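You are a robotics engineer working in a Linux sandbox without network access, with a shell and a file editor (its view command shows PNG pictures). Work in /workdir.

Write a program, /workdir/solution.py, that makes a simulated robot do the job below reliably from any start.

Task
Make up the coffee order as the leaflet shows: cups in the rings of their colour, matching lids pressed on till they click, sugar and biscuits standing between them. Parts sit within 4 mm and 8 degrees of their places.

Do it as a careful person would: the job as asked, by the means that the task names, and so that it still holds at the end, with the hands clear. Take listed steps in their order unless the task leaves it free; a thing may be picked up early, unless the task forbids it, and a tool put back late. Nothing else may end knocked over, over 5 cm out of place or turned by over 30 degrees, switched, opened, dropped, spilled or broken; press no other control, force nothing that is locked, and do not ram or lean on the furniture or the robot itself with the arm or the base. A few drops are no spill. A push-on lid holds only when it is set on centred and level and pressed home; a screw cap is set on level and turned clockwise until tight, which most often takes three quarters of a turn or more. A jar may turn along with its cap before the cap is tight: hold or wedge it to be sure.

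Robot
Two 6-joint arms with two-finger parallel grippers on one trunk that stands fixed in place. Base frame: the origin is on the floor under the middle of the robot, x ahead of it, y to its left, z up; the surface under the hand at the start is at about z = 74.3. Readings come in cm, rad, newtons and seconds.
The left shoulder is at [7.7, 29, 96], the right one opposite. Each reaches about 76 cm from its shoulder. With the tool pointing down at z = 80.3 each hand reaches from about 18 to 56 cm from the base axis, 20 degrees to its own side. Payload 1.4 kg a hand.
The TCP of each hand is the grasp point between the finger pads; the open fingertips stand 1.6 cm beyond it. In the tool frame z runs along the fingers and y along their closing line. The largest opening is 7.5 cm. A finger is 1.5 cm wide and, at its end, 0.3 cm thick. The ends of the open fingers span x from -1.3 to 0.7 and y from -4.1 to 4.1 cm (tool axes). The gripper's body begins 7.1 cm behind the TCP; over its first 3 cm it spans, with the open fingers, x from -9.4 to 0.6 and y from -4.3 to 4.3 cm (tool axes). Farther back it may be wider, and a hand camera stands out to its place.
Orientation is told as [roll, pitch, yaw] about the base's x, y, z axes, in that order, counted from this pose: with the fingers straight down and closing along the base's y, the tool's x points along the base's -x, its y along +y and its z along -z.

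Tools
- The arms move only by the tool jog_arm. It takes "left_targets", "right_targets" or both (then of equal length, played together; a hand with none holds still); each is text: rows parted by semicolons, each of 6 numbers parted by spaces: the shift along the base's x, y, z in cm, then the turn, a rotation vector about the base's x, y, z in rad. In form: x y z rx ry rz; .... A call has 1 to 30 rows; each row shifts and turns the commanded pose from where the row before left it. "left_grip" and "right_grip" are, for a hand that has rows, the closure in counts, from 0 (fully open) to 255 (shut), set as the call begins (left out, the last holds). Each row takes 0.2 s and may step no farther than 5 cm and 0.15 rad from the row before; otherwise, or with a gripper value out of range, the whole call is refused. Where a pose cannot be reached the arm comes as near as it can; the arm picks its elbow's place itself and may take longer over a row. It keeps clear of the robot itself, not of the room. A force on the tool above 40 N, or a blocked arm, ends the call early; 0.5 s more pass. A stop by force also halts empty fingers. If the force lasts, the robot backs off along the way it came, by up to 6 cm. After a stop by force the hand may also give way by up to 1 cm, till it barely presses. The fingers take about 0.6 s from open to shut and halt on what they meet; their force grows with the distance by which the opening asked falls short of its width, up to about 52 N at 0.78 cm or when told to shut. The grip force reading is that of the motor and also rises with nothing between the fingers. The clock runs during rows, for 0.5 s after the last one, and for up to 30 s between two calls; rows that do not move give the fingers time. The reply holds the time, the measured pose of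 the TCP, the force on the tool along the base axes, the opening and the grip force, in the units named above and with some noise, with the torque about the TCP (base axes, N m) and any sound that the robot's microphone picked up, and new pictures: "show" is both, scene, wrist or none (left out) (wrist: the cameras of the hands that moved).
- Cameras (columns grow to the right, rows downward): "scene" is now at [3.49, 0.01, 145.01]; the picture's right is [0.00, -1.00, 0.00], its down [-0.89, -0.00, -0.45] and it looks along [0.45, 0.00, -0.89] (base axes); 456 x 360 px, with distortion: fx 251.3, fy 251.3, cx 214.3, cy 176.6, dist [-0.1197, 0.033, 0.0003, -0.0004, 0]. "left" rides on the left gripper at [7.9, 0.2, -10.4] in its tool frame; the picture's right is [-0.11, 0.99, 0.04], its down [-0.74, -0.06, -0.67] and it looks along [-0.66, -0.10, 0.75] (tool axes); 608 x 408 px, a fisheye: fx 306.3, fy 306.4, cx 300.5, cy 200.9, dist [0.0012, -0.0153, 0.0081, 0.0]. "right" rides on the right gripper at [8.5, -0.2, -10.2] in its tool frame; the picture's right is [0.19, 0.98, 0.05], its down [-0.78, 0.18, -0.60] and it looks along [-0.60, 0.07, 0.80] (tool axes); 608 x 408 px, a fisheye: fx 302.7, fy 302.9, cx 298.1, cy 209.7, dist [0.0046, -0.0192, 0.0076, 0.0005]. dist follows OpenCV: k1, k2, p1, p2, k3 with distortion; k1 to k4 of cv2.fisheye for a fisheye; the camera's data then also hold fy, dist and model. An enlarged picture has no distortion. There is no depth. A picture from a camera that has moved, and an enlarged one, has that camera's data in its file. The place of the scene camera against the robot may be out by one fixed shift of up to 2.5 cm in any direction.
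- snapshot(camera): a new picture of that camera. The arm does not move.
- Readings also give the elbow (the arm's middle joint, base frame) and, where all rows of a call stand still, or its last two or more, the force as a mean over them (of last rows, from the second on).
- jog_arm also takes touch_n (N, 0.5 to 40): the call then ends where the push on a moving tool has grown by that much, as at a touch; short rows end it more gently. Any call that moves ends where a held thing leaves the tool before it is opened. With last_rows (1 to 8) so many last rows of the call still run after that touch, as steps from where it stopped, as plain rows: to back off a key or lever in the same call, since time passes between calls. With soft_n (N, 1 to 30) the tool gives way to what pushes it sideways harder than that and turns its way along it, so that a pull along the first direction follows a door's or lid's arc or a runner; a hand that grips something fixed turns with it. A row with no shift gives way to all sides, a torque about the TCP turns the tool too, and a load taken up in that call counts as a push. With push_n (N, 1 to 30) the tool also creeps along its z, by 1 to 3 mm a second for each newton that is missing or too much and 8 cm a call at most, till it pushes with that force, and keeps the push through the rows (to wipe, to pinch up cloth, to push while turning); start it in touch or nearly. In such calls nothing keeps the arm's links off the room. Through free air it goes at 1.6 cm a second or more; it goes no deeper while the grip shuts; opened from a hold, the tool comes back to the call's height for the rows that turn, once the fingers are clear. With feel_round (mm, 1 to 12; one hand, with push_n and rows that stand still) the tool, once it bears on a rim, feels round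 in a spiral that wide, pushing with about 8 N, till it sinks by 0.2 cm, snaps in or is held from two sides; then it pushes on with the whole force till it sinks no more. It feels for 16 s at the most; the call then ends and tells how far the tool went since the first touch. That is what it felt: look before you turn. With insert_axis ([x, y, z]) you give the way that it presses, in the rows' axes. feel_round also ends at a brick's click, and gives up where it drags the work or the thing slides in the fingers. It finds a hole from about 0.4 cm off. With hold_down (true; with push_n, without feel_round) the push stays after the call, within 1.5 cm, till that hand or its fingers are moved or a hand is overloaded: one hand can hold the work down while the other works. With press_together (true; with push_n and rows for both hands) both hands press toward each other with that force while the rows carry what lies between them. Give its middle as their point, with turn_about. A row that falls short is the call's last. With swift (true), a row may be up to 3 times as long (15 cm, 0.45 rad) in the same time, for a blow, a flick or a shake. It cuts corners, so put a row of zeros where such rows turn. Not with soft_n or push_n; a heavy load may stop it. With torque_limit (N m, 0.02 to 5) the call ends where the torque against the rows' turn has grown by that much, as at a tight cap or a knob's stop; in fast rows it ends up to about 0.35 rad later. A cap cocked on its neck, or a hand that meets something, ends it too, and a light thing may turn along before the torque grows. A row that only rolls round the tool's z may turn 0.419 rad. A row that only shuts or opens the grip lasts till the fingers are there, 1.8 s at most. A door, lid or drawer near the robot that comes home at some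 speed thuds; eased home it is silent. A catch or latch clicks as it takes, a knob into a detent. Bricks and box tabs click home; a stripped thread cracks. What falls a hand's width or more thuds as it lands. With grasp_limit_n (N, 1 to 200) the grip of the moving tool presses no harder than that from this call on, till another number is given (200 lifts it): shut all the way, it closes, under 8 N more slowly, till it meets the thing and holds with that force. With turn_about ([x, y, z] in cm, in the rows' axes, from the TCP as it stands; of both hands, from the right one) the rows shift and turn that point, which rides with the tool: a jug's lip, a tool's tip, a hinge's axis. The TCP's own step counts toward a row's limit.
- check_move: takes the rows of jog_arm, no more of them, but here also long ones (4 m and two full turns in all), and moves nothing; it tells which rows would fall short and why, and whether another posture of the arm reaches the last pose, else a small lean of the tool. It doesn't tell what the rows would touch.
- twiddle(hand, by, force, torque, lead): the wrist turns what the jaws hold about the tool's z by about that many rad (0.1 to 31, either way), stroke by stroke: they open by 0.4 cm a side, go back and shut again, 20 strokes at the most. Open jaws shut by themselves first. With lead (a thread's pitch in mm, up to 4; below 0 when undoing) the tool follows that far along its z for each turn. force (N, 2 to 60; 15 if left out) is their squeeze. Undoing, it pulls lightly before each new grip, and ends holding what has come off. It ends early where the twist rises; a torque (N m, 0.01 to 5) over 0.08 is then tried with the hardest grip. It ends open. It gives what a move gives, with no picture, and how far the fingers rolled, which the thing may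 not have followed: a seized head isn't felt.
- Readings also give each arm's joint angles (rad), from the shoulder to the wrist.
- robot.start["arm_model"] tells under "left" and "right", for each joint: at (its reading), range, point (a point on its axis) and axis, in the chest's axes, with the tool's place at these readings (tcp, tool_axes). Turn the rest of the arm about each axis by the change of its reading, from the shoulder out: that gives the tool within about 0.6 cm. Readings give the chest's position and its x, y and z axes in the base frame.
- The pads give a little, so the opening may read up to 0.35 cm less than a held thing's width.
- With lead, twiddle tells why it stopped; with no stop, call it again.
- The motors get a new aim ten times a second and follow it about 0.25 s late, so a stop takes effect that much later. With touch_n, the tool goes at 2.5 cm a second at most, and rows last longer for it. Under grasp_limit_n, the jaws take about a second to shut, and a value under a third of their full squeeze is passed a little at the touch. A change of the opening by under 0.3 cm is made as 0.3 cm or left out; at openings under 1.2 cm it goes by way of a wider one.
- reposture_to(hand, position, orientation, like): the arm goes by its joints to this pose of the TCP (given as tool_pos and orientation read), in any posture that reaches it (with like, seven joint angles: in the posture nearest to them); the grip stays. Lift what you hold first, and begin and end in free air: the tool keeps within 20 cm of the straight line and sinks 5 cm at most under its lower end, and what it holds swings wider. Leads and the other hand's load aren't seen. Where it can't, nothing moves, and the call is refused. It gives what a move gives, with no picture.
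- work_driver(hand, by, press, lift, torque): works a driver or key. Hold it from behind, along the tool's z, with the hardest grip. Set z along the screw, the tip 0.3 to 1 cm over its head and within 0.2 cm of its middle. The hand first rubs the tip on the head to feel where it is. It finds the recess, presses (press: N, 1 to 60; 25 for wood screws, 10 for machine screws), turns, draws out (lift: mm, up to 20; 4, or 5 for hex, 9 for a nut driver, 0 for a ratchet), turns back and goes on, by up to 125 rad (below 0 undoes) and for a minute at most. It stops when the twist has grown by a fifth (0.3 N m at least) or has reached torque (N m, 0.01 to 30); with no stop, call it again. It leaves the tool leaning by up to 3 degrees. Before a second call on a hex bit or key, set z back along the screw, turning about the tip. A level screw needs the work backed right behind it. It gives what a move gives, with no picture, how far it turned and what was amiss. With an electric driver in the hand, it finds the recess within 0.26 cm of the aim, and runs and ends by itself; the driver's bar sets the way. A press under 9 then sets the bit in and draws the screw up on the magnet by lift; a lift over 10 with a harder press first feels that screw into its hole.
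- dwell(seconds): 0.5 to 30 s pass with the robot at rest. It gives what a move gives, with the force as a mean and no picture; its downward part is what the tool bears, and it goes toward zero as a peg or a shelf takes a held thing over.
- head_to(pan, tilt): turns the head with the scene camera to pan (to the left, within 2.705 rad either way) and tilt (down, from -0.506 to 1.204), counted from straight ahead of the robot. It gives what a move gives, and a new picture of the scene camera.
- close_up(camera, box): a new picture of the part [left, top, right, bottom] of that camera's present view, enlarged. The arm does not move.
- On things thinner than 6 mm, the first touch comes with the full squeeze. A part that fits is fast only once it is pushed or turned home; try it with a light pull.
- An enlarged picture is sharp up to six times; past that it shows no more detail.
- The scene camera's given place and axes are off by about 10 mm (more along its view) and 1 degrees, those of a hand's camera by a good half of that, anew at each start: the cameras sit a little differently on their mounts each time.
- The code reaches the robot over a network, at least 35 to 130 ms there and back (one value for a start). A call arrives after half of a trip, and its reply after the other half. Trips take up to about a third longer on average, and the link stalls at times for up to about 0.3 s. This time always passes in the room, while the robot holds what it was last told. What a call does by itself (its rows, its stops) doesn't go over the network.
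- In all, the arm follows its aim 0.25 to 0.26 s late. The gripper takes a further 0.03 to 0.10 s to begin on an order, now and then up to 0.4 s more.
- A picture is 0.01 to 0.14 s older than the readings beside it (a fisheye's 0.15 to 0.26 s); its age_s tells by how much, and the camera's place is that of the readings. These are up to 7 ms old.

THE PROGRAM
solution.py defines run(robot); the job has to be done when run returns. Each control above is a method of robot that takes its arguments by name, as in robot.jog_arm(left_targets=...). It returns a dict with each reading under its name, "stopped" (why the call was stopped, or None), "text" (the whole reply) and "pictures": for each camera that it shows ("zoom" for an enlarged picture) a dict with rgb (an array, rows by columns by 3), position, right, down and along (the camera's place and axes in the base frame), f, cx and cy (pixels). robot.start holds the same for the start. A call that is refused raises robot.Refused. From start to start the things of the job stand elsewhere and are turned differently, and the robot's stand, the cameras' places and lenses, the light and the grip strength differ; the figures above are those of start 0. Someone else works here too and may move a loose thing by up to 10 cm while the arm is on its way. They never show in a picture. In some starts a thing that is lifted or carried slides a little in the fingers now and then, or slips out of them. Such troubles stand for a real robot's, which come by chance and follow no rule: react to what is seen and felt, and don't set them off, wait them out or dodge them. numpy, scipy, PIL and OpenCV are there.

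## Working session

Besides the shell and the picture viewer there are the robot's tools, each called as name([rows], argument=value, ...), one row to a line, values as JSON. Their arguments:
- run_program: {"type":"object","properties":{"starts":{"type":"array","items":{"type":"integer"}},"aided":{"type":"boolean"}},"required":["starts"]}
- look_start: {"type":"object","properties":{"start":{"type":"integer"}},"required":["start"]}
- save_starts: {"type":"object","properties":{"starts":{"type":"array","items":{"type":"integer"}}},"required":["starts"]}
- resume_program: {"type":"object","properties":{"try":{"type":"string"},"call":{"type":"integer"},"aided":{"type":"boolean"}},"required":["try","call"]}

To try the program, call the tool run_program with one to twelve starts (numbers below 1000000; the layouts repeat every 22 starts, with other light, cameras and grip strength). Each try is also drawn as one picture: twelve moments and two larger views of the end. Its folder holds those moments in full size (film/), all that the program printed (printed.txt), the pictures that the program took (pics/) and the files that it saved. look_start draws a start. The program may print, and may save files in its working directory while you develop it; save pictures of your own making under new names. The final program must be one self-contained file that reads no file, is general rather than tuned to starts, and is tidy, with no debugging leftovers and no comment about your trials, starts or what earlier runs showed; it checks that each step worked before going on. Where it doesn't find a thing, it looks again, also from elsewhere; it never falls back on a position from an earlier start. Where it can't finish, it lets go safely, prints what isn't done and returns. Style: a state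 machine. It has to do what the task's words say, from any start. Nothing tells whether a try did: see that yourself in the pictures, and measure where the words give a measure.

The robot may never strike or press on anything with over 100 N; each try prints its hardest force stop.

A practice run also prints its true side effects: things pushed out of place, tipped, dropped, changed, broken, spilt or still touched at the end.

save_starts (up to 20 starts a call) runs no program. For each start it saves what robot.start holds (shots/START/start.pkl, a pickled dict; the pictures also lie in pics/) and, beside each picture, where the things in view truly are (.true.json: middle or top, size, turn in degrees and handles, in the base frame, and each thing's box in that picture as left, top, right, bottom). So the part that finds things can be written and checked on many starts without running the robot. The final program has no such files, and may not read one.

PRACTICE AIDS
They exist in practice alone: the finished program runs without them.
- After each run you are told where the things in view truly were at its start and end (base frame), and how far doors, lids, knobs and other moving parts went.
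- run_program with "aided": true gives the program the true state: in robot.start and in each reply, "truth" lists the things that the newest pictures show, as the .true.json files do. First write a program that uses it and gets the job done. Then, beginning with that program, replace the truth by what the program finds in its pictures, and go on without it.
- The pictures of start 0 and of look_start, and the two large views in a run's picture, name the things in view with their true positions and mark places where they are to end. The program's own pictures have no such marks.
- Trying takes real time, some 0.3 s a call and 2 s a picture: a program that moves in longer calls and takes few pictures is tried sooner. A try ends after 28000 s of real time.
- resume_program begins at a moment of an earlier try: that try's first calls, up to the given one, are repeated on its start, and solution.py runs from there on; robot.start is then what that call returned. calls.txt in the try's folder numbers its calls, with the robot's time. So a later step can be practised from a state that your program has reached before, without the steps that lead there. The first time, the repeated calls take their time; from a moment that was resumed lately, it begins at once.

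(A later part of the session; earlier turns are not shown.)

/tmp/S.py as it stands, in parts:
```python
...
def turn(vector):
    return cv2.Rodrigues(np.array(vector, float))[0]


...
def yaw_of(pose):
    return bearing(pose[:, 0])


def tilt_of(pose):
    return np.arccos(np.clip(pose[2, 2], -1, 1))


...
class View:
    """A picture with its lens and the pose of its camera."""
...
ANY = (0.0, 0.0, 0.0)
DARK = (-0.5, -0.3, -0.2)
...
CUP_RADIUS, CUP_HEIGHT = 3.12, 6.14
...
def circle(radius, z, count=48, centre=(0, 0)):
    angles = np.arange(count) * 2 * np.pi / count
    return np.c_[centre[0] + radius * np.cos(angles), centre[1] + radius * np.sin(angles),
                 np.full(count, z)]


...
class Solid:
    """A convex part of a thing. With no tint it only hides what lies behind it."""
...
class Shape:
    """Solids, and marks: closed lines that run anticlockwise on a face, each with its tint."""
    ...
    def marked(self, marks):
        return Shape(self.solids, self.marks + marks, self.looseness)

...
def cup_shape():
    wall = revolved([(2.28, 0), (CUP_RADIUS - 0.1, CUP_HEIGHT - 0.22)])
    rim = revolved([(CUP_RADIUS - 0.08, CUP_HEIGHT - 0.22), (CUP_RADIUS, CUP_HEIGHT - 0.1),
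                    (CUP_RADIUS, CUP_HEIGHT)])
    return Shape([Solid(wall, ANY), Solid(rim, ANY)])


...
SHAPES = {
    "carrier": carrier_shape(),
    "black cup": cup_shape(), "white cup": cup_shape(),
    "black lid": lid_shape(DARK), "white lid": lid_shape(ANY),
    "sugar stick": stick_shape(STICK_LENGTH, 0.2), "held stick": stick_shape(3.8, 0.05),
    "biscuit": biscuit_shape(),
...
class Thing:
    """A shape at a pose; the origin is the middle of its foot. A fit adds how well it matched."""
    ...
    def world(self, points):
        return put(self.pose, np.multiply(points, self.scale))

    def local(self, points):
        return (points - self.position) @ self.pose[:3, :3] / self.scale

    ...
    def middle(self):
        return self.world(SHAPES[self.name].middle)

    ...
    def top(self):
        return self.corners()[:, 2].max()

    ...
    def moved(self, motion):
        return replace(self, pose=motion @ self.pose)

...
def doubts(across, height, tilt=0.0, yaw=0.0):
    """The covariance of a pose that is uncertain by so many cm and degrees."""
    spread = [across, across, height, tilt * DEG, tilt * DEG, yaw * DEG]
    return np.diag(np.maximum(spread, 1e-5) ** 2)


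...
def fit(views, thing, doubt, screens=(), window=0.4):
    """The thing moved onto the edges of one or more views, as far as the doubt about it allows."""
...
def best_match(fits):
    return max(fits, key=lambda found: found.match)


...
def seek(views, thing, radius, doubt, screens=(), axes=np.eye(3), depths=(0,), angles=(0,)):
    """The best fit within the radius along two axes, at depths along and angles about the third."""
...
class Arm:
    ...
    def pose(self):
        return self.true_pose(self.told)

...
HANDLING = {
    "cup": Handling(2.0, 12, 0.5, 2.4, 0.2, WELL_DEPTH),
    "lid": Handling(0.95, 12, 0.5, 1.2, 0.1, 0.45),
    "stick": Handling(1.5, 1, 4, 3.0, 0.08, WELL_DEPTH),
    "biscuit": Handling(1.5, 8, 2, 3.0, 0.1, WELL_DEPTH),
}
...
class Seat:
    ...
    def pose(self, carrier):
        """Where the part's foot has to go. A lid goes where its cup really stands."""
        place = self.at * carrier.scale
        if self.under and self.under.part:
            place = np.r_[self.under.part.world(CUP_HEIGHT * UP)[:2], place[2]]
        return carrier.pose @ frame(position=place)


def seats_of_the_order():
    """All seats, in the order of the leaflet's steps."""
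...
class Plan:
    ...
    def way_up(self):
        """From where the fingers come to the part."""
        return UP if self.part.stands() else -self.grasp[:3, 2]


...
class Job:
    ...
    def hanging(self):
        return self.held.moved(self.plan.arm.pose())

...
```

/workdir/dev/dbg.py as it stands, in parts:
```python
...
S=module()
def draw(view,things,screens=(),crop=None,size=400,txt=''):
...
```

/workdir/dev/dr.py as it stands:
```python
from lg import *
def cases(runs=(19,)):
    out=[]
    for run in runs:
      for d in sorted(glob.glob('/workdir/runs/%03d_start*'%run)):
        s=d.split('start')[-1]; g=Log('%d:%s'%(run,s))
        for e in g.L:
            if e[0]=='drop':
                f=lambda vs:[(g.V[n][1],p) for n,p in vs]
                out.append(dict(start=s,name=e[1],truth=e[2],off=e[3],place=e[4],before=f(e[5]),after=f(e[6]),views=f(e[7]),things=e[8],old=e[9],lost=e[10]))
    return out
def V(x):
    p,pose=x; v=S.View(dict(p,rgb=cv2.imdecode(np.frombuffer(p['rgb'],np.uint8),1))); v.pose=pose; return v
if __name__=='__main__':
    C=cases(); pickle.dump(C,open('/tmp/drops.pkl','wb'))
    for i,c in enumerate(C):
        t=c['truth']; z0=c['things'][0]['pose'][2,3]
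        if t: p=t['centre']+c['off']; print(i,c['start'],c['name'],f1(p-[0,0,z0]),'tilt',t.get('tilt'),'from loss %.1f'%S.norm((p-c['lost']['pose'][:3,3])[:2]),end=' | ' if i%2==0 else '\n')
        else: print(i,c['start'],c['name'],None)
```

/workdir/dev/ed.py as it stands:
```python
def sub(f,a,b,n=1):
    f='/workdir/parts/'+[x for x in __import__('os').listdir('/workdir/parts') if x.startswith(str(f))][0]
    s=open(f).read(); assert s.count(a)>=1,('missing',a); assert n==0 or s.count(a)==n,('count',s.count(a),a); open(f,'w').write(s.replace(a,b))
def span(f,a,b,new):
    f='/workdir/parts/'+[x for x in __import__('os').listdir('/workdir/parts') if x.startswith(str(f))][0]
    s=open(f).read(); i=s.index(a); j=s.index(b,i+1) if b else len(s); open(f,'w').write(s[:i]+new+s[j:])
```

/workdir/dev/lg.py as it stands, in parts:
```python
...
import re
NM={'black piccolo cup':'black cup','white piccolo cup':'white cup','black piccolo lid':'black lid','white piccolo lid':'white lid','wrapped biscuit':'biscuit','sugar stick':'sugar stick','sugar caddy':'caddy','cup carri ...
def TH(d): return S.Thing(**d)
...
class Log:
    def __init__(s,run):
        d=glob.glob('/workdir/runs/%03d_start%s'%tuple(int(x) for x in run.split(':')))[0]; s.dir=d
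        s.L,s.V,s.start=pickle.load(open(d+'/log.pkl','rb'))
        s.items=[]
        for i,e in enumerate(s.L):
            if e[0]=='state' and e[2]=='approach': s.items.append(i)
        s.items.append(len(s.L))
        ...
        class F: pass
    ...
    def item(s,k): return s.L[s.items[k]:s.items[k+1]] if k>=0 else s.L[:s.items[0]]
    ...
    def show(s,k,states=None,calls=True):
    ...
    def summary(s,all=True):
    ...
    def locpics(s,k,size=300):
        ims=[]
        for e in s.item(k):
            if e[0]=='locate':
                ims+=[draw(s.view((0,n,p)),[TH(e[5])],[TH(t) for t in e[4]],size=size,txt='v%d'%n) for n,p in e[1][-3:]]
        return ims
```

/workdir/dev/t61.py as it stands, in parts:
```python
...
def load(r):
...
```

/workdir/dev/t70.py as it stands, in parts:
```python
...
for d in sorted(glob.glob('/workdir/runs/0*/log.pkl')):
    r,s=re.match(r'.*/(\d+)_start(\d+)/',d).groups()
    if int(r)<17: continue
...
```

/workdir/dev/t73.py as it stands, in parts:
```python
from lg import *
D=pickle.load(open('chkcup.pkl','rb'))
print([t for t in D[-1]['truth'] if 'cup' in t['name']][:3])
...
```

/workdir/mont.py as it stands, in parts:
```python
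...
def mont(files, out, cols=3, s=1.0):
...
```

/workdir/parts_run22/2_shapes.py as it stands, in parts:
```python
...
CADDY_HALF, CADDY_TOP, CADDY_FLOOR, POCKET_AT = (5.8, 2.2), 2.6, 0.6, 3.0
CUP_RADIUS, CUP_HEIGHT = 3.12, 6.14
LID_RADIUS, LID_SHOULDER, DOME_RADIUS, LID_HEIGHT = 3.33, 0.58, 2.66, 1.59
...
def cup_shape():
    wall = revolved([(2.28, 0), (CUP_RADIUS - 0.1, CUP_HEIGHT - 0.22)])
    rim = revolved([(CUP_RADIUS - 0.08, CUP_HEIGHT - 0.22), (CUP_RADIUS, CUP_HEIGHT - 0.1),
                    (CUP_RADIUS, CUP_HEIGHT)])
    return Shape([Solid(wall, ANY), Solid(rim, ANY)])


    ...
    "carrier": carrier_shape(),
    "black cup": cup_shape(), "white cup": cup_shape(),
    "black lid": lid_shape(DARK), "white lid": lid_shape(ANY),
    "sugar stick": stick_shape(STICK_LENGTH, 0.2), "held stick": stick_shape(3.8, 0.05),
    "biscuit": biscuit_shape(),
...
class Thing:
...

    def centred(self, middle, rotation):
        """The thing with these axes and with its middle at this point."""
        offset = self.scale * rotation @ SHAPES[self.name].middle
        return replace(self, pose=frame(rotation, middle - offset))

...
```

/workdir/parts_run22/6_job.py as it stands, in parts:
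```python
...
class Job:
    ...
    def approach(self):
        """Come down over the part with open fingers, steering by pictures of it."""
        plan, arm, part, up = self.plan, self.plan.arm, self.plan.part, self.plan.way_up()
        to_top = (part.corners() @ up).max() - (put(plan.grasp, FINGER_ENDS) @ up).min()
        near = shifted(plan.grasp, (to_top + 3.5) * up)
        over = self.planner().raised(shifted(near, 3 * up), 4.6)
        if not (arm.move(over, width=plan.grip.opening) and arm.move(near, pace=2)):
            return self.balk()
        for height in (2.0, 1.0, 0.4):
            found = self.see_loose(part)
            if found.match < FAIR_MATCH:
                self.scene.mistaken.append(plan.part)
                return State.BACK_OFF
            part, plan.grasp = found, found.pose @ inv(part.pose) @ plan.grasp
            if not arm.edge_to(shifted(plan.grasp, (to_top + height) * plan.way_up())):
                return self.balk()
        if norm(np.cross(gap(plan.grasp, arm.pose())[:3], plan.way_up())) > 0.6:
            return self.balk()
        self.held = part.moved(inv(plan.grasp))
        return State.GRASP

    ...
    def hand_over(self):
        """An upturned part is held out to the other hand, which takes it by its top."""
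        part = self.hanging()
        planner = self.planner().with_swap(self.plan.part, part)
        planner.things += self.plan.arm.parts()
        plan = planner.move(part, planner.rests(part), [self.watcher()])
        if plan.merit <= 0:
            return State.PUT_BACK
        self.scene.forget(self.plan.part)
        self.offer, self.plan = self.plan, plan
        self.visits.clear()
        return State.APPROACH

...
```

View /workdir/v/a.png

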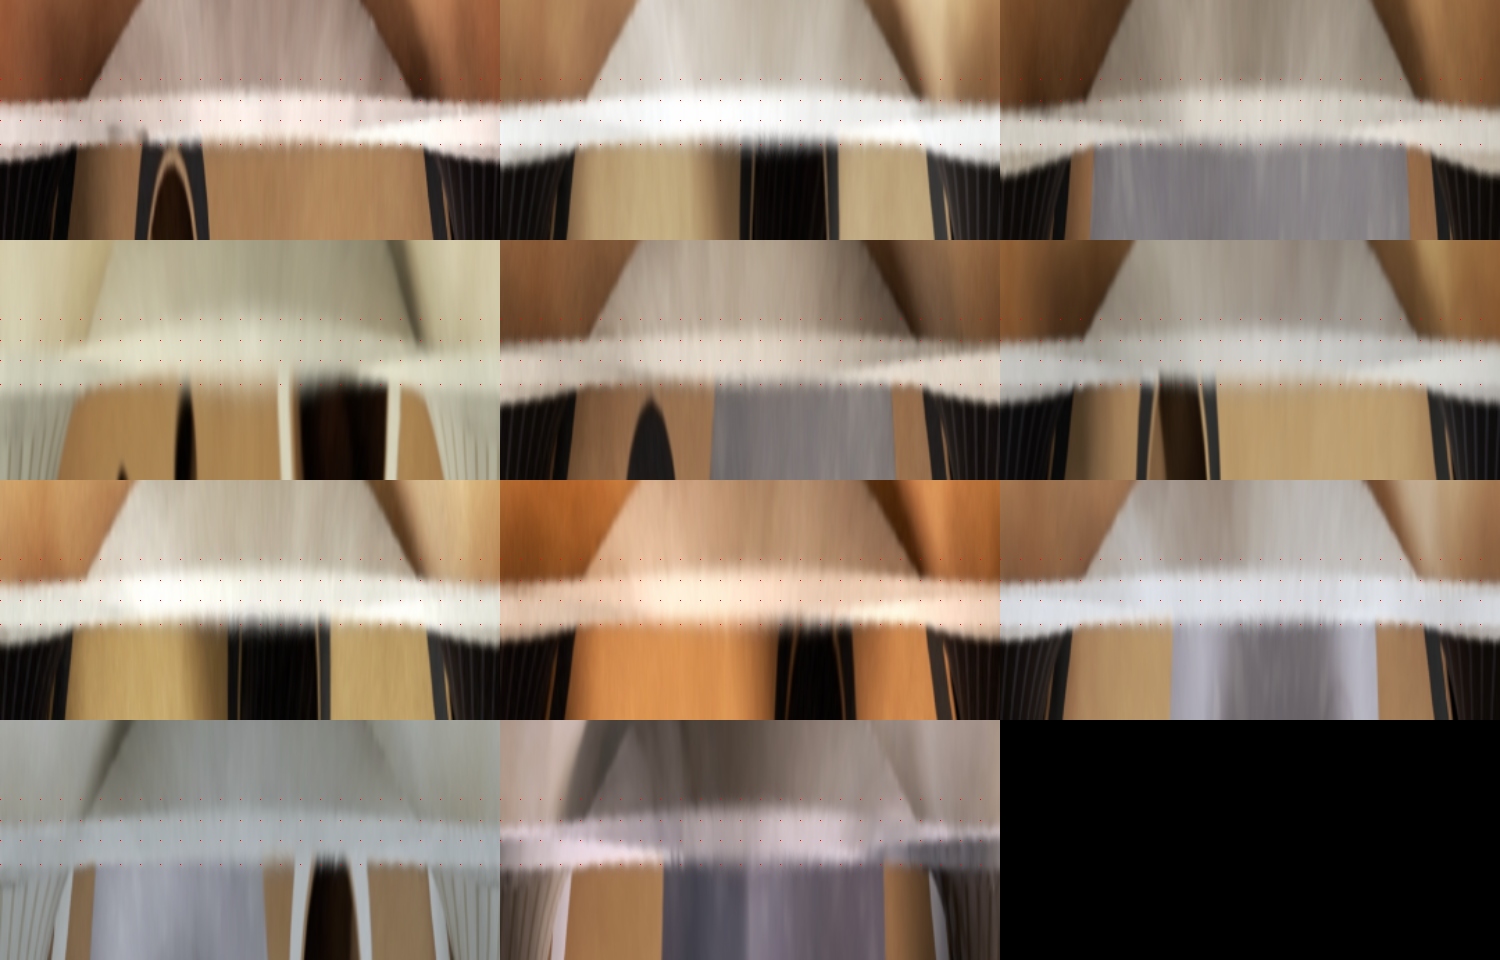

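```bash
cd /workdir/dev && export OMP_NUM_THREADS=1 && cat > t74.py <<'E'
from lg import *
from dataclasses import replace
D=pickle.load(open('chkcup.pkl','rb'))
def view(d,n,pose):
    p=d['views'][n][1]
    if isinstance(p['rgb'],bytes): p=dict(p,rgb=cv2.imdecode(np.frombuffer(p['rgb'],np.uint8),1))
    v=S.View(p); v.pose=pose; return v
C=[]
for d in D:
    e=d['fits'][-1]; p=TH(e[3]); sc=[TH(t) for t in e[4]]; car=sc[-1]; assert car.name=='carrier'
    T=d['truth']; tc=next(t for t in T if t['name']=='cup carrier')
    loc=car.local(p.middle())*car.scale
    best=None
    for t in T:
        if NM.get(t['name'])==d['name']:
            for fl in (0,180):
                q=S.turn(-np.radians(tc['yaw']+fl)*S.UP)@(np.array(t['centre'])-tc['centre'])
                q2=S.turn(-S.yaw_of(d['state'][4]['pose'])*S.UP)@(np.array(t['centre'])-tc['centre'])
                if S.norm((q-loc)[:2])<.6: best=q-loc
    C.append((d,view(d,e[1],e[2]),p,sc,car,best))
base=S.SHAPES['black cup']
NL=tuple(-np.array(S.LIGHT))
V={'base':([],.15,.5),'base z.05':([],.05,.5),
 'in DARK':([(S.circle(2.89,6.11),S.DARK)],.15,.5),
 'in DARK z.05':([(S.circle(2.89,6.11),S.DARK)],.05,.5),
 'in NL':([(S.circle(2.89,6.11),NL)],.15,.5),
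 'in DARK w.3':([(S.circle(2.89,6.11),S.DARK)],.15,.3),
}
res={}
for n,(marks,dz,w) in V.items():
    S.SHAPES['x cup']=base.marked(marks); A=[]
    for d,v,p,sc,car,tr in C:
        f=S.fit(v,replace(p,name='x cup'),S.doubts(.2,dz,.5),sc,window=w)
        o=car.pose[:3,:3].T@(f.middle()-p.middle()); top=car.pose[:3,:3].T@(f.world(6.14*S.UP)-p.world(6.14*S.UP))
        A.append([*o,S.norm(o[:2]),S.norm(o),f.match,S.norm((o-tr)[:2]) if tr is not None else np.nan,*top[:2]])
    A=np.array(A); res[n]=A; print(n)
    for i,l in ((2,'z'),(3,'xy'),(4,'3d'),(5,'match'),(6,'err')): print('  ',l,np.nanquantile(A[:,i],[0,.02,.1,.5,.9,.98,1]))
    good=res['base'][:,5]>.93; dd=S.norm(A[good,7:9]-res['base'][good,7:9],axis=1); print('   vs good base',np.quantile(dd,[.5,.9,1]))
E
python3 t74.py
```

```text
base
   z [-0.36 -0.24 -0.1   0.04  0.07  0.08  0.11]
   xy [0.01 0.02 0.04 0.09 0.17 0.22 0.46]
   3d [0.02 0.04 0.05 0.11 0.21 0.29 0.54]
   match [0.52 0.61 0.77 0.94 0.98 1.   1.  ]
   err [0.01 0.01 0.03 0.08 0.14 0.19 0.28]
   vs good base [0. 0. 0.]
base z.05
   z [-0.18 -0.09 -0.03  0.03  0.05  0.06  0.08]
   xy [0.01 0.02 0.04 0.09 0.18 0.24 0.34]
   3d [0.02 0.03 0.05 0.1  0.18 0.25 0.38]
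   match [0.47 0.49 0.81 0.94 0.98 1.   1.  ]
   err [0.01 0.01 0.03 0.08 0.14 0.2  0.28]
   vs good base [0.01 0.01 0.02]
in DARK
   z [-0.08 -0.01  0.01  0.05  0.07  0.09  0.1 ]
   xy [0.02 0.02 0.04 0.09 0.18 0.21 0.23]
   3d [0.02 0.04 0.06 0.11 0.19 0.22 0.24]
   match [0.86 0.89 0.93 0.96 0.99 1.   1.  ]
   err [0.01 0.02 0.03 0.08 0.13 0.17 0.2 ]
   vs good base [0.02 0.03 0.05]
in DARK z.05
   z [-0.07 -0.    0.01  0.04  0.06  0.07  0.08]
   xy [0.   0.02 0.04 0.09 0.18 0.2  0.21]
   3d [0.02 0.04 0.05 0.1  0.18 0.21 0.22]
   match [0.85 0.9  0.93 0.96 0.99 1.   1.  ]
   err [0.01 0.02 0.03 0.07 0.13 0.16 0.2 ]
   vs good base [0.01 0.02 0.04]
in NL
   z [-0.08 -0.01  0.01  0.05  0.07  0.09  0.1 ]
   xy [0.02 0.02 0.04 0.09 0.18 0.21 0.23]
   3d [0.02 0.04 0.06 0.11 0.19 0.22 0.24]
   match [0.86 0.91 0.93 0.96 0.99 1.   1.  ]
   err [0.01 0.02 0.03 0.08 0.13 0.17 0.2 ]
   vs good base [0.02 0.03 0.04]
in DARK w.3
   z [-0.08 -0.    0.01  0.05  0.07  0.09  0.1 ]
   xy [0.02 0.02 0.04 0.09 0.18 0.21 0.23]
   3d [0.02 0.04 0.06 0.11 0.19 0.22 0.24]
   match [0.86 0.89 0.93 0.96 0.99 1.   1.  ]
   err [0.01 0.02 0.03 0.08 0.13 0.17 0.2 ]
   vs good base [0.02 0.03 0.04]
```

```bash
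cd /workdir/dev && export OMP_NUM_THREADS=1 && cat > t75.py <<'E'
from lg import *
g=Log('22:95'); g.summary(False)
mont(g.locpics(2)+g.locpics(3),'/workdir/v/a.png',3)
E
python3 t75.py
```

```text
#2 c134 black cup l m2.0 t0 l20>20 agcmAIRCt   <m0.84 t1 [41 0 77] T[41 1 77]0>
#3 c189 black cup r m2.0 t1 l21>20 agcmAIRCt   <m0.43 t180 [38 -0 80] T[41 0 77]0>
#4 c243 black cup l m1.2 t0 l0>0 agcmAAImAImAImAAImPcmAIR  
#5 c376 black cup l m1.6 t0 l10>10 agcmAAImPcmAIR [(404, '6 (left hand): the held thing left the tool; ')] 
#6 c439 black cup l m2.0 t0 l20>20 agcmAIRCso   <m0.44 t82 [36 9 83] T[41 9 77]0> <m0.85 t1 [41 -1 77] T[41 0 77]0>
#7 c513 black cup r m2.0 t1 l21>20 agBtso [(527, '13 (right hand): the held thing left the tool')]  <m0.43 t82 [40 -0 80] T[42 0 78]42> <m0.56 t136 [41 -0 78] T[42 0 78]42> <m0.58 t136 [40 -1 79] T[42 0 78]42> <m0.60 t135 [41 -0 78] T[42 0 78]42> <m0.41 t69 [26 -1 81] T[42 0 78]42> <m0.45 t180 [37 8 83] T[41 9 77]0> <m0.45 t141 [25 1 80] T[42 0 78]42> <m0.28 t82 [36 4 80] T[42 0 78]42>
```

View /workdir/v/a.png

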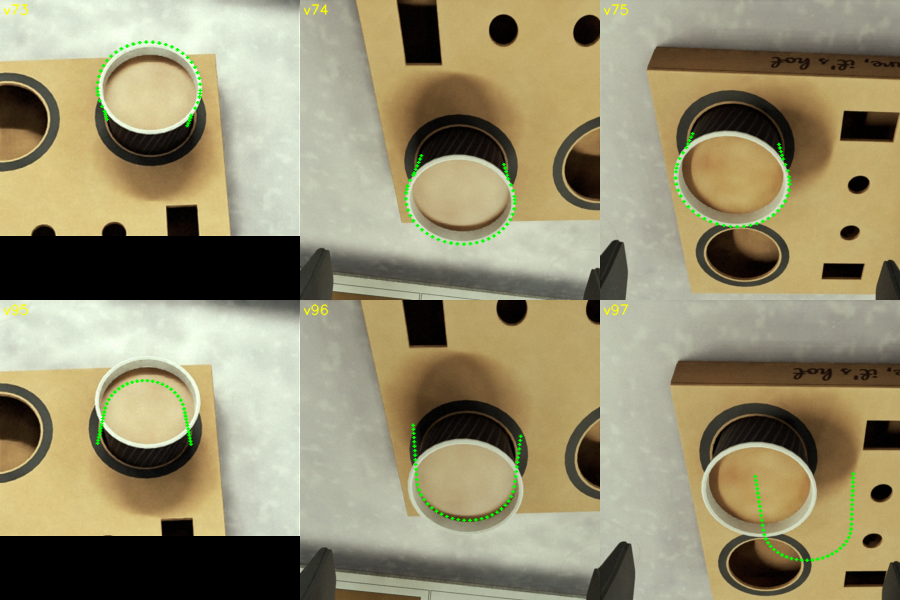

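```bash
cd /workdir/dev && export OMP_NUM_THREADS=1 && rm chk.pkl && cat > t76.py <<'E'
from lg import *
from dataclasses import replace
import collections
base=S.SHAPES['black cup']; S.SHAPES['x cup']=base.marked([(S.circle(2.89,6.11),S.DARK)])
R=collections.defaultdict(list); ims=[]
for d in sorted(glob.glob('/workdir/runs/02[012]*/log.pkl')):
    r,s=re.match(r'.*/(\d+)_start(\d+)/',d).groups()
    g=Log('%s:%s'%(r,s))
    for k in range(len(g.items)-1):
        I=g.item(k)
        if 'cup' not in I[0][3]['part']['name']: continue
        first=True
        for e in I:
            if e[0]=='state': st=e[2]; first=True
            elif (e[0]=='seek' and st=='approach' or e[0]=='fit' and first and st in('grasp','measure')) and 'cup' in e[3]['name']:
                first=False
                v=g.view(e); p=TH(e[3]); sc=[TH(t) for t in e[4]]; o=TH(e[5])
                q=replace(p,name='x cup')
                f=S.seek(v,q,1.5,e[6],sc) if e[0]=='seek' else S.fit(v,q,e[6],sc)
                dd=S.norm(f.middle()-o.middle())
                R[st].append((o.match,f.match,dd,S.norm(o.middle()-p.middle()),S.norm(f.middle()-p.middle())))
                if dd>.14 and len(ims)<12: ims.append(draw(v,[f,o],sc,crop=1.3,size=380,txt='%s:%s#%d %s %.2f %.2f d%.2f'%(r,s,k,st,o.match,f.match,dd)))
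            elif e[0]=='fit' and st=='check' and first:
                first=False; v=g.view(e); car=TH(e[5]); sc=[TH(t) for t in e[4]]
                for seat in S.seats_of_the_order():
                    P=seat.pose(car)
                    if seat.kind=='lid' or any(S.norm(t.position-P[:3,3])<1 for t in sc): continue
                    f=S.fit(v,S.Thing('x cup' if seat.kind=='cup' else seat.name,P,car.scale),S.doubts(.2,.15,S.HANDLING[seat.kind].sway),sc+[car],window=.5)
                    R['empty '+seat.kind].append((f.match,f.match*(S.norm(f.position-P[:3,3])<.4)))
for n,r in R.items():
    print(n,len(r))
    for c in np.array(r).T: print('   ',np.quantile(c,[0,.02,.1,.5,.9,.98,1]))
mont(ims,'/workdir/v/a.png',4)
E
python3 t76.py
```

```text
approach 465
    [0.17 0.55 0.63 0.96 1.   1.   1.  ]
    [0.15 0.79 0.85 0.94 0.98 1.   1.  ]
    [0.   0.01 0.01 0.03 0.22 1.29 3.16]
    [0.   0.01 0.02 0.09 0.25 1.1  1.55]
    [0.01 0.02 0.03 0.09 0.22 0.85 2.05]
grasp 117
    [0.38 0.53 0.84 0.93 0.97 1.   1.  ]
    [0.31 0.43 0.83 0.92 0.96 0.97 0.99]
    [0.   0.01 0.01 0.03 0.24 0.28 0.61]
    [0.04 0.06 0.09 0.21 0.32 0.52 1.01]
    [0.03 0.04 0.07 0.18 0.35 0.43 1.28]
measure 121
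    [0.23 0.26 0.81 0.94 0.97 0.99 1.  ]
    [0.21 0.26 0.53 0.92 0.96 0.97 0.99]
    [0.01 0.01 0.01 0.03 0.23 0.33 0.99]
    [0.03 0.05 0.08 0.19 0.36 0.52 0.7 ]
    [0.03 0.04 0.07 0.19 0.35 0.47 0.73]
empty cup 170
    [0.   0.   0.07 0.23 0.35 0.46 0.96]
    [0.   0.   0.07 0.23 0.35 0.46 0.96]
empty stick 222
    [0.   0.   0.   0.09 0.26 0.33 0.44]
    [0.   0.   0.   0.09 0.26 0.33 0.44]
empty biscuit 222
    [0.   0.   0.   0.07 0.15 0.25 0.36]
    [0.   0.   0.   0.07 0.15 0.25 0.36]
```

View /workdir/v/a.png

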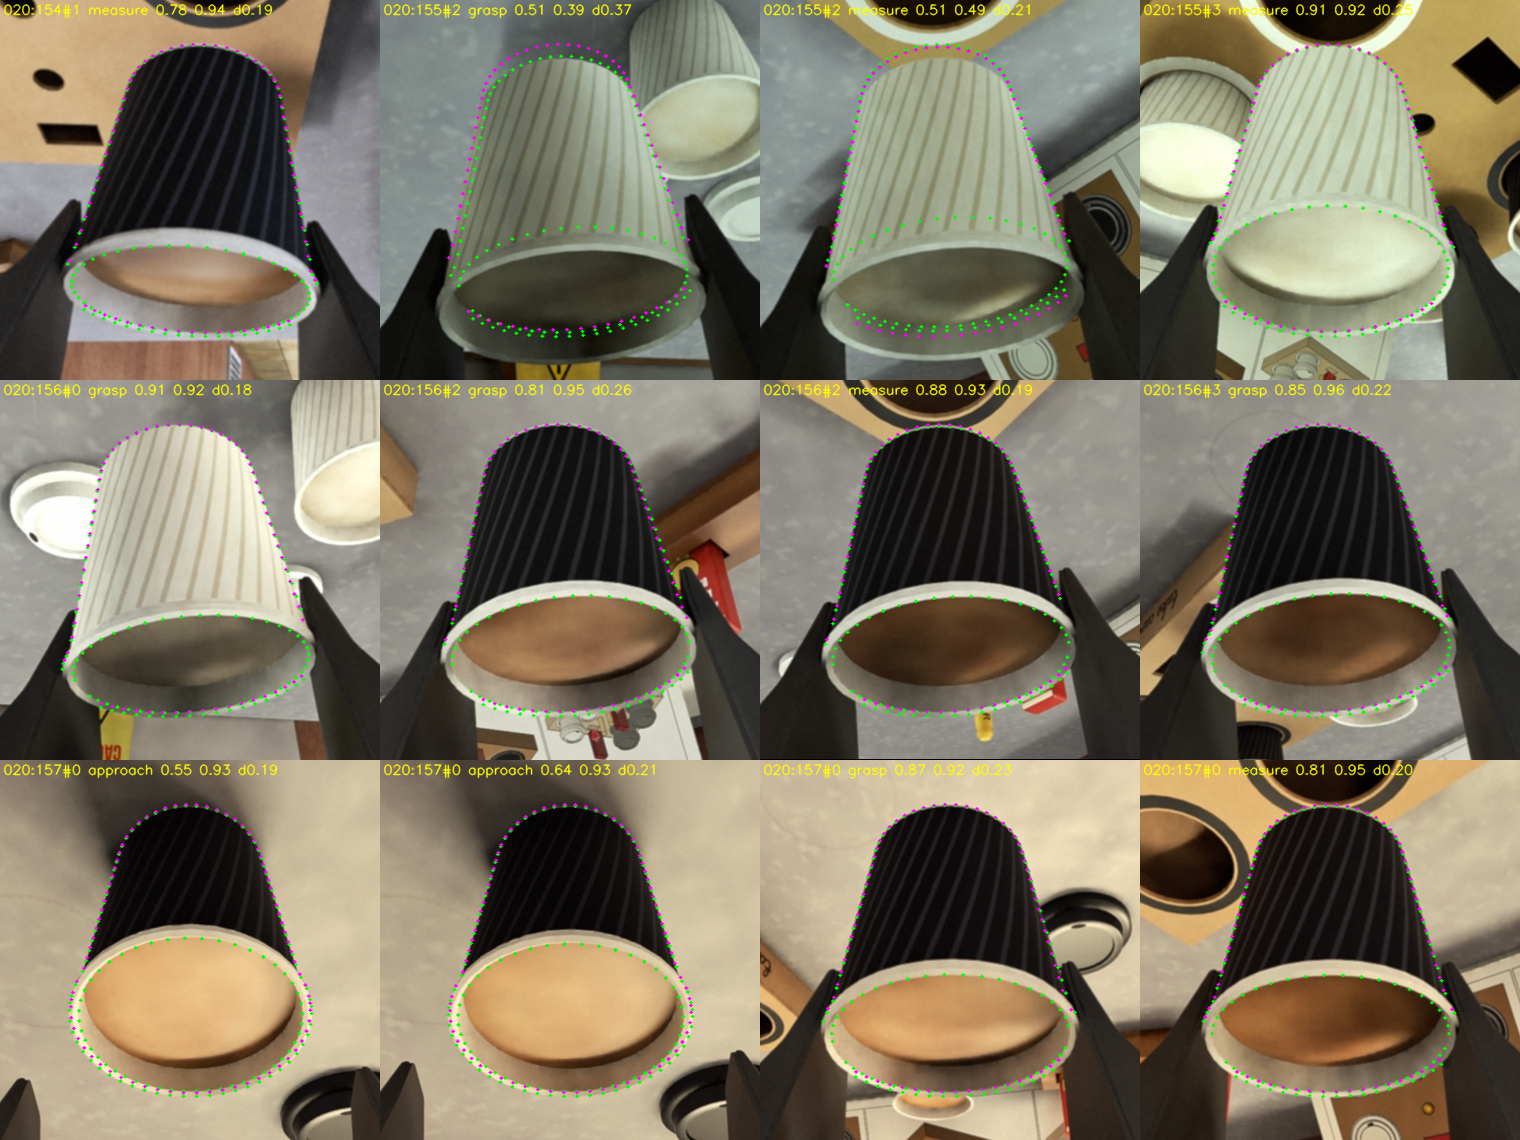

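```bash
cd /workdir/dev && export OMP_NUM_THREADS=1 && cat t62.py; ls -la *.pkl; grep -l "locate" t*.py | xargs ls -lt | head -8
```

```text
from lg import *
import os
from multiprocessing import Pool
D={d[0]:d for d in pickle.load(open('/tmp/leaf.pkl','rb'))}
def data(r):
    f='/tmp/sv_%s.pkl'%r
    if not os.path.exists(f):
        g=Log(r); out=[]
        for k in (-1,1,3,5,7,9):
            I=g.item(k); J=[j for j,e in enumerate(I) if e[0]=='scan'][:2]
            if len(J)<2: continue
            T={}
            for e in [e for e in I[:J[0]] if e[0]=='call'][-3:]:
                for t in e[4].get('truth',[]): T[t['name'],tuple(t['centre'])]=t
            P=[]
            for j in J:
                p=dict(g.V[I[j][1]][1])
                if isinstance(p['rgb'],bytes): p['rgb']=cv2.imdecode(np.frombuffer(p['rgb'],np.uint8),1)
                P.append((p,I[j][2]))
            out.append((k,P,I[J[0]][4],list(T.values())))
        pickle.dump(out,open(f,'wb'))
    return pickle.load(open(f,'rb'))
def one(r):
    d=D[r.split(':')[1]]; v=S.View(d[1]); v.pose=d[2]; s0=S.Scene(TH(d[5])); s0.find_leaflet(v); bad=[]; sc_={}
    for k,P,scr,T in data(r):
        sc=S.Scene(TH(scr[0])); sc.fixtures=s0.fixtures; c=sc.carrier
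        for t in map(TH,scr[1:]):
            seat=min(S.named(sc.seats,t.name),key=lambda s:S.norm(s.pose(c)[:3,3]-t.position)); seat.part=t.moved(S.inv(c.pose))
        V=[]
        for p,pose in P: v=S.View(p); v.pose=pose; V.append(v)
        sc.take_stock(V,63); off=c.world(1.5*S.UP)-next(t for t in T if t['name']=='cup carrier')['centre']
        T=[t for t in T if NM.get(t['name'],'carrier')not in('carrier','caddy') and c.distance(np.r_[(t['centre']+off)[:2],c.position[2]+1])>0]
        for t in T:
            m=[x for x in S.named(sc.loose,NM[t['name']]) if S.norm(x.middle()-t['centre']-off)<1.8]
            if not m: bad.append('%s/%d miss %s%s'%(r,k,NM[t['name']],f1(t['centre'][:2],0)))
            else: sc_.setdefault(m[0].name,[]).append(max(S.clearness(v,m[0],[c]+sc.fixtures) for v in V if v.shows(v.project(m[0].middle()))))
        for x in sc.loose:
            if x.name!='caddy' and not any(NM[t['name']]==x.name and S.norm(x.middle()-t['centre']-off)<1.8 for t in T): bad.append('%s/%d false %s%s'%(r,k,x.name,f1(x.position[:2],0)))
    return bad,sc_
RUNS=['17:%d'%i for i in range(88,98) if i!=90]+['18:%d'%i for i in (110,111,112,113,115,116,117,118,119,5)]
if __name__=='__main__':
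    with Pool(2) as P: R=P.map(one,RUNS,1)
    print('; '.join(sum([b for b,_ in R],[])))
    for n in R[0][1]: a=np.sort(sum([s.get(n,[]) for _,s in R],[])); print(n,len(a),a[:5],'%.2f'%np.median(a))
-rw-r--r-- 1 agent agent 199502108 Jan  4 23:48 chkcup.pkl
-rw-r--r-- 1 agent agent 3091 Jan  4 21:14 tail.py
-rw-r--r-- 1 agent agent  479 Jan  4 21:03 t57.py
-rw-r--r-- 1 agent agent  966 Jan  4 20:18 t52.py
```

```bash
cd /workdir/dev && export OMP_NUM_THREADS=1 && cat t57.py t52.py; ls -la /tmp/*.pkl | grep -v sv_ | head -20; (time python3 t62.py) 2>&1 | tail -12
python3 - <<'E'
from ed import *
sub(2,'''    return Shape([Solid(wall, ANY), Solid(rim, ANY)])''','''    return Shape([Solid(wall, ANY), Solid(rim, ANY)], [(circle(2.89, CUP_HEIGHT - 0.03), DARK)])''')
E
python3 t62.py
```

```text
from t52 import *
def neg(a):
    i,name=a; c=C[i]; views,d,th=setup(c); o=TH(c['old']); o.name=name
    f=S.locate(views+[d],o,c['place'],th); g=S.locate(views,o,c['place'],th) if i in(5,25) else f
    return '%d %s %.2f/%.2f'%(i,name[:1]+name[-3:],f.match,g.match)
if __name__=='__main__':
    with Pool(2) as P: print(' | '.join(P.map(neg,[(i,n) for i in (5,12,25,40,46) for n in ('white lid','black lid','white cup','biscuit')]+[(i,'sugar stick') for i in (6,13,20,41)],1)))
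from dr import *
import time,copy
from multiprocessing import Pool
C=pickle.load(open('/tmp/drops.pkl','rb'))
def setup(c):
    k=0 if c['place'][1]>0 else 1
    d=V(c['after'][k]); d.rgb=d.rgb-V(c['before'][k]).rgb
    return [V(x) for x in c['views'][:3]],d,[TH(t) for t in c['things']]
def pl(f): return dict(name=f.name,pose=f.pose,scale=f.scale,match=f.match,seen=f.seen)
def one(i):
    c=C[i]; views,d,th=setup(c)
    return pl(S.locate(views+[d],TH(c['old']),c['place'],th))
def err(c,f):
    t=c['truth']; return S.norm(f.middle()-t['centre']-c['off']),np.degrees(S.tilt_of(f.pose)),t.get('tilt')
if __name__=='__main__':
    ids=[int(x) for x in sys.argv[1:]] or range(len(C))
    with Pool(2) as P: R=P.map(one,ids,1)
    pickle.dump(dict(zip(ids,R)),open('/tmp/loc.pkl','wb'))
    for i,F in zip(ids,R):
        f=TH(F); print(i,C[i]['name'][-3:],C[i]['truth'].get('tilt',''),'m%.2f e%.1f t%.0f'%(f.match,*err(C[i],f)[:2]),end=' | ' if i%5!=4 else '\n')
-rw-r--r-- 1 agent agent 142030415 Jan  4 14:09 /tmp/cal.pkl
-rw-r--r-- 1 agent agent  49655093 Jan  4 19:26 /tmp/drops.pkl
-rw-r--r-- 1 agent agent  13354726 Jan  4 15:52 /tmp/hc_10_0.pkl
-rw-r--r-- 1 agent agent  32279172 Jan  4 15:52 /tmp/hc_10_1.pkl
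-rw-r--r-- 1 agent agent  12241589 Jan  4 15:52 /tmp/hc_10_3.pkl
-rw-r--r-- 1 agent agent  12241589 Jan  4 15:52 /tmp/hc_10_4.pkl
-rw-r--r-- 1 agent agent 107966761 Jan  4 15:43 /tmp/hc_9_0.pkl
-rw-r--r-- 1 agent agent  66778322 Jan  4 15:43 /tmp/hc_9_1.pkl
-rw-r--r-- 1 agent agent  81249444 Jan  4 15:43 /tmp/hc_9_2.pkl
-rw-r--r-- 1 agent agent  71231384 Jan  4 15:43 /tmp/hc_9_3.pkl
-rw-r--r-- 1 agent agent  72344266 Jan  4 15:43 /tmp/hc_9_5.pkl
-rw-r--r-- 1 agent agent  71231780 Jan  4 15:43 /tmp/hc_9_7.pkl
-rw-r--r-- 1 agent agent  60094724 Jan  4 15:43 /tmp/hc_9_8.pkl
-rw-r--r-- 1 agent agent 106851067 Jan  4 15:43 /tmp/hc_9_9.pkl
-rw-r--r-- 1 agent agent 808246293 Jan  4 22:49 /tmp/held.pkl
-rw-r--r-- 1 agent agent  18606921 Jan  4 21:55 /tmp/leaf.pkl
-rw-r--r-- 1 agent agent    144481 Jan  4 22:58 /tmp/lids.pkl
-rw-r--r-- 1 agent agent      4723 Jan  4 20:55 /tmp/loc.pkl
-rw-r--r-- 1 agent agent     17575 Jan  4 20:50 /tmp/loc_all.pkl
-rw-r--r-- 1 agent agent   1993814 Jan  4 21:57 /tmp/sc_17:88.pkl
18:112/3 false white cup[23 -48]; 18:112/5 miss biscuit[58 28]
black cup 73 [0.49 0.53 0.53 0.53 0.53] 0.78
white cup 54 [0.41 0.5  0.55 0.56 0.56] 0.87
biscuit 227 [0.23 0.23 0.23 0.23 0.24] 0.47
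sugar stick 206 [0.15 0.16 0.17 0.18 0.18] 0.38
black lid 170 [0.71 0.73 0.75 0.75 0.76] 0.96
white lid 129 [0.64 0.65 0.67 0.67 0.67] 0.78

real	2m28.880s
user	4m33.307s
sys	0m6.339s
17:88/-1 miss white cup[30 -21]; 17:88/-1 miss white cup[41 -23]; 17:88/1 miss white cup[30 -21]; 17:88/1 miss white cup[41 -23]; 17:89/-1 miss black cup[47 29]; 17:89/-1 miss white cup[32 -16]; 17:89/-1 miss white cup[40 -18]; 17:89/-1 miss white lid[50 -28]; 17:89/-1 false white lid[35 -17]; 17:89/1 miss black cup[32 23]; 17:89/1 miss black cup[47 29]; 17:89/1 miss white cup[30 -20]; 17:89/1 miss white lid[50 -28]; 17:89/1 false white lid[32 -22]; 17:89/3 miss black cup[32 23]; 17:91/-1 miss black cup[60 16]; 17:91/-1 miss white cup[32 -16]; 17:91/-1 miss white cup[44 -19]; 17:91/1 miss black cup[60 16]; 17:91/1 miss white cup[44 -19]; 17:92/-1 miss black cup[31 22]; 17:92/-1 miss black cup[39 23]; 17:92/-1 miss white cup[25 -19]; 17:92/-1 miss white cup[50 -16]; 17:92/-1 miss white lid[38 -28]; 17:92/-1 false white lid[54 -18]; 17:92/1 miss black cup[31 22]; 17:92/1 miss black cup[39 23]; 17:93/-1 miss black cup[28 25]; 17:93/-1 miss white cup[41 -19]; 17:93/-1 miss white cup[50 -12]; 17:93/1 miss black cup[28 25]; 17:94/-1 miss black cup[42 21]; 17:94/-1 miss black cup[52 15]; 17:94/-1 miss white cup[30 -19]; 17:94/-1 miss white cup[47 -24]; 17:94/-1 miss white lid[45 -37]; 17:94/-1 false white lid[57 17]; 17:94/1 miss black cup[42 21]; 17:94/1 miss black cup[52 15]; 17:94/1 miss white cup[38 -18]; 17:94/1 miss white lid[45 -37]; 17:94/1 false white lid[57 17]; 17:94/3 miss white cup[38 -18]; 17:95/-1 miss black cup[22 24]; 17:95/-1 miss white cup[29 -18]; 17:95/-1 miss white cup[38 -17]; 17:95/-1 miss white lid[26 -31]; 17:95/-1 false white lid[31 -20]; 17:95/1 miss black cup[22 24]; 17:95/1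 miss white cup[38 -17]; 17:95/1 miss white lid[26 -31]; 17:95/1 false white lid[41 -19]; 17:95/3 miss white cup[38 -17]; 17:95/5 miss white cup[38 -17]; 17:96/-1 miss black cup[44 25]; 17:96/-1 miss white cup[32 -16]; 17:96/-1 miss white cup[42 -17]; 17:96/-1 miss white lid[44 -34]; 17:96/-1 false white lid[37 -18]; 17:96/1 miss white cup[32 -16]; 17:97/-1 miss black cup[43 25]; 17:97/-1 miss white cup[27 -18]; 17:97/-1 miss white cup[44 -17]; 17:97/1 miss black cup[43 25]; 18:110/-1 miss white cup[30 -21]; 18:110/-1 miss white cup[41 -23]; 18:110/1 miss white cup[30 -21]; 18:110/1 miss white cup[41 -23]; 18:111/-1 miss black cup[32 23]; 18:111/-1 miss black cup[47 29]; 18:111/-1 miss white cup[32 -16]; 18:111/-1 miss white cup[40 -18]; 18:111/-1 miss white lid[50 -28]; 18:111/-1 false white lid[35 -16]; 18:111/1 miss black cup[32 23]; 18:111/1 miss black cup[47 29]; 18:112/-1 miss black cup[31 28]; 18:112/-1 miss black cup[46 26]; 18:112/-1 miss white cup[41 -14]; 18:112/-1 miss white cup[49 -14]; 18:112/1 miss black cup[31 28]; 18:112/1 miss black cup[46 26]; 18:112/1 miss white cup[48 -14]; 18:112/3 miss black cup[31 28]; 18:112/5 miss biscuit[58 28]; 18:113/-1 miss black cup[60 16]; 18:113/-1 miss white cup[32 -16]; 18:113/-1 miss white cup[44 -19]; 18:113/1 miss black cup[60 16]; 18:113/1 miss white cup[44 -19]; 18:115/-1 miss black cup[28 25]; 18:115/-1 miss white cup[41 -19]; 18:115/-1 miss white cup[50 -12]; 18:115/-1 miss white lid[51 -27]; 18:115/-1 false white lid[44 -21]; 18:115/1 miss black cup[28 25]; 18:116/-1 miss black cup[42 21]; 18:116/-1 miss black cup[52 15]; 18:116/-1 miss white cup[30 -19]; 18:116/-1 miss white cup[47 -24]; 18:116/-1 miss white lid[33 -30]; 18:116/-1 miss white lid[45 -37]; 18:116/-1 false white lid[32 -21]; 18:116/-1 false white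 lid[57 16]; 18:116/1 miss black cup[42 21]; 18:116/1 miss black cup[52 15]; 18:116/1 miss white cup[30 -19]; 18:116/1 miss white lid[33 -30]; 18:116/1 miss white lid[45 -37]; 18:116/1 false white lid[32 -21]; 18:116/1 false white lid[57 16]; 18:116/3 miss black cup[42 21]; 18:117/-1 miss black cup[36 20]; 18:117/-1 miss white cup[29 -18]; 18:117/-1 miss white cup[38 -17]; 18:117/-1 miss white lid[26 -31]; 18:117/-1 miss white lid[35 -35]; 18:117/-1 false white lid[32 -19]; 18:117/-1 false white lid[41 -19]; 18:117/1 miss black cup[36 20]; 18:118/-1 miss black cup[44 25]; 18:118/-1 miss white cup[32 -16]; 18:118/-1 miss white cup[42 -17]; 18:118/1 miss white cup[32 -16]; 18:119/-1 miss black cup[43 25]; 18:119/-1 miss white cup[27 -18]; 18:119/-1 miss white cup[44 -17]; 18:119/1 miss black cup[43 25]; 18:5/-1 miss black cup[28 25]; 18:5/-1 miss black cup[37 27]; 18:5/-1 miss white cup[41 -19]; 18:5/-1 miss white cup[50 -12]; 18:5/1 miss black cup[28 25]; 18:5/1 miss black cup[37 27]
black cup 25 [0.38 0.39 0.4  0.42 0.46] 0.77
biscuit 227 [0.23 0.23 0.23 0.23 0.24] 0.47
sugar stick 206 [0.15 0.16 0.17 0.18 0.18] 0.38
black lid 170 [0.71 0.73 0.75 0.75 0.76] 0.96
white lid 113 [0.65 0.67 0.67 0.69 0.69] 0.78
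```

```bash
cd /workdir/dev && export OMP_NUM_THREADS=1 && python3 - <<'E'
from ed import *
sub(2,'''    return Shape([Solid(wall, ANY), Solid(rim, ANY)], [(circle(2.89, CUP_HEIGHT - 0.03), DARK)])''','''    return Shape([Solid(wall, ANY), Solid(rim, ANY)])''')
sub(2,'''    "black cup": cup_shape(), "white cup": cup_shape(),
''','''    "black cup": cup_shape(), "white cup": cup_shape(),
    "near cup": cup_shape().marked([(circle(MOUTH_RADIUS, CUP_HEIGHT - 0.03), DARK)]),
''')
sub(2,'''CUP_RADIUS, CUP_HEIGHT = 3.12, 6.14''','''CUP_RADIUS, MOUTH_RADIUS, CUP_HEIGHT = 3.12, 2.89, 6.14''')
sub(2,'''    def centred(self, middle, rotation):''','''    def from_near(self):
        """The thing as a hand sees it from close by, where both edges of a cup's rim show."""
        return replace(self, name="near cup" if self.kind == "cup" else self.name)

    def centred(self, middle, rotation):''')
sub(6,'''        plan, arm, part, up = self.plan, self.plan.arm, self.plan.part, self.plan.way_up()
''','''        plan, arm, up = self.plan, self.plan.arm, self.plan.way_up()
        part = plan.part.from_near()
''')
sub(6,'''        part = self.hanging()
        planner = self.planner().with_swap''','''        part = replace(self.plan.part, pose=self.hanging().pose)
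        planner = self.planner().with_swap''')
E
ls -t t6*.py | head -5; cat t66.py | head -50
```

```text
t69.py
t68.py
t67.py
t66.py
t65.py
from lg import *
from multiprocessing import Pool
R=pickle.load(open('/tmp/held.pkl','rb'))
def views(c):
    out=[]
    for p,pose in c['views']:
        if isinstance(p['rgb'],bytes): p=dict(p,rgb=cv2.imdecode(np.frombuffer(p['rgb'],np.uint8),1))
        v=S.View(p); v.pose=pose; out.append(v)
    return out
if __name__=='__main__':
    cases=[]
    for r,k,seq in R:
        c=seq[0]
        if c['prior']['name']=='white lid' and c['found']['match']>.93: cases.append([views(c)[0],S.replace(TH(c['found']),name='x lid'),[TH(t) for t in c['mine']]])
    print(len(cases)); cases=cases[::2]
    base=S.SHAPES['white lid']
    for rad,z in ((3.28,.58),(2.81,.58),(2.54,1.59),(2.03,1.59)):
        S.SHAPES['x lid']=S.Shape([S.Solid(s.corners) for s in base.solids],[(S.circle(rad,z),S.ANY)]); prof=[]
        for v,t,sc in cases:
            P,px,n,ti=S.outline(v,t,sc); k=v.pixels_per_cm(t.position); o=np.arange(-.3,.31,.04)
            col=v.sample(px[:,None]+n[:,None]*(o*k)[:,None]).mean(2); prof.append(np.diff(col,axis=1))
        p=np.vstack(prof); print(rad,z,len(p)//len(cases),'abs',np.round(abs(p).mean(0),0),'mean',np.round(p.mean(0),0))
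```

```bash
cd /workdir/dev && export OMP_NUM_THREADS=1 && cat > t77.py <<'E'
from lg import *
from dataclasses import replace
from multiprocessing import Pool
def held(v,part,hang,sc,tool):
    doubt,faces=S.doubts(.3,.2,.5,0),tool[:3,[2,0,1]]
    found=S.fit(v,part,doubt,sc)
    slid=S.seek(v,part,2.4,S.doubts(.3,.3,4,0),sc,faces,depths=(-.15,0,.15),angles=np.arange(-24,25,4)*S.DEG)
    if slid.match>found.match+.08 and slid.seen>found.seen: found=slid
    return S.best_match([found,S.fit(v,hang,doubt,sc,window=.12)])
def one(d):
    r,s=re.match(r'.*/(\d+)_start(\d+)/',d).groups(); g=Log('%s:%s'%(r,s)); R=[]; ims=[]
    for k in range(len(g.items)-1):
        I=g.item(k)
        if 'cup' not in I[0][3]['part']['name']: continue
        H={}
        for e in I:
            if e[0]=='state': st=e[2]; first=True
            elif e[0]=='fit' and first and st in('grasp','measure') and 'cup' in e[3]['name']:
                first=False; v=g.view(e); p=TH(e[3]); sc=[TH(t) for t in e[4]]
                tool=min((t for t in sc if t.name=='palm'),key=lambda t:S.norm(t.position-p.position)).pose; F=[]
                for n in (p.name,'near cup'):
                    q=replace(p,name=n); f=held(v,q,H[n].moved(tool) if n in H else q,sc,tool); H[n]=f.moved(S.inv(tool)); F.append(f)
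                o,f=F; dd=S.norm(f.position-o.position); R.append((o.match,f.match,dd,np.degrees(S.tilt_of(o.pose)),np.degrees(S.tilt_of(f.pose))))
                if f.match<.8 or dd>.3: ims.append(draw(v,[f,o],sc,crop=1.3,size=380,txt='%s:%s#%d %s %.2f %.2f d%.2f'%(r,s,k,st,o.match,f.match,dd)))
    return R,ims
if __name__=='__main__':
    with Pool(2) as P: X=P.map(one,sorted(glob.glob('/workdir/runs/02[012]*/log.pkl')),1)
    A=np.array(sum([x[0] for x in X],[])); ims=sum([x[1] for x in X],[]); print(len(A),len(ims))
    for c in A.T: print('   ',np.quantile(c,[0,.02,.1,.5,.9,.98,1]))
    if ims: mont(ims[:8],'/workdir/v/a.png',4)
E
python3 t77.py
```

```text
238 17
    [0.46 0.64 0.88 0.95 0.99 1.   1.  ]
    [0.32 0.51 0.83 0.92 0.96 0.97 0.99]
    [0.   0.   0.01 0.03 0.25 0.63 4.61]
    [ 0.02  0.12  0.26  0.61  1.21 20.02 84.3 ]
    [ 0.04  0.09  0.2   0.55  1.33 10.26 84.27]
```

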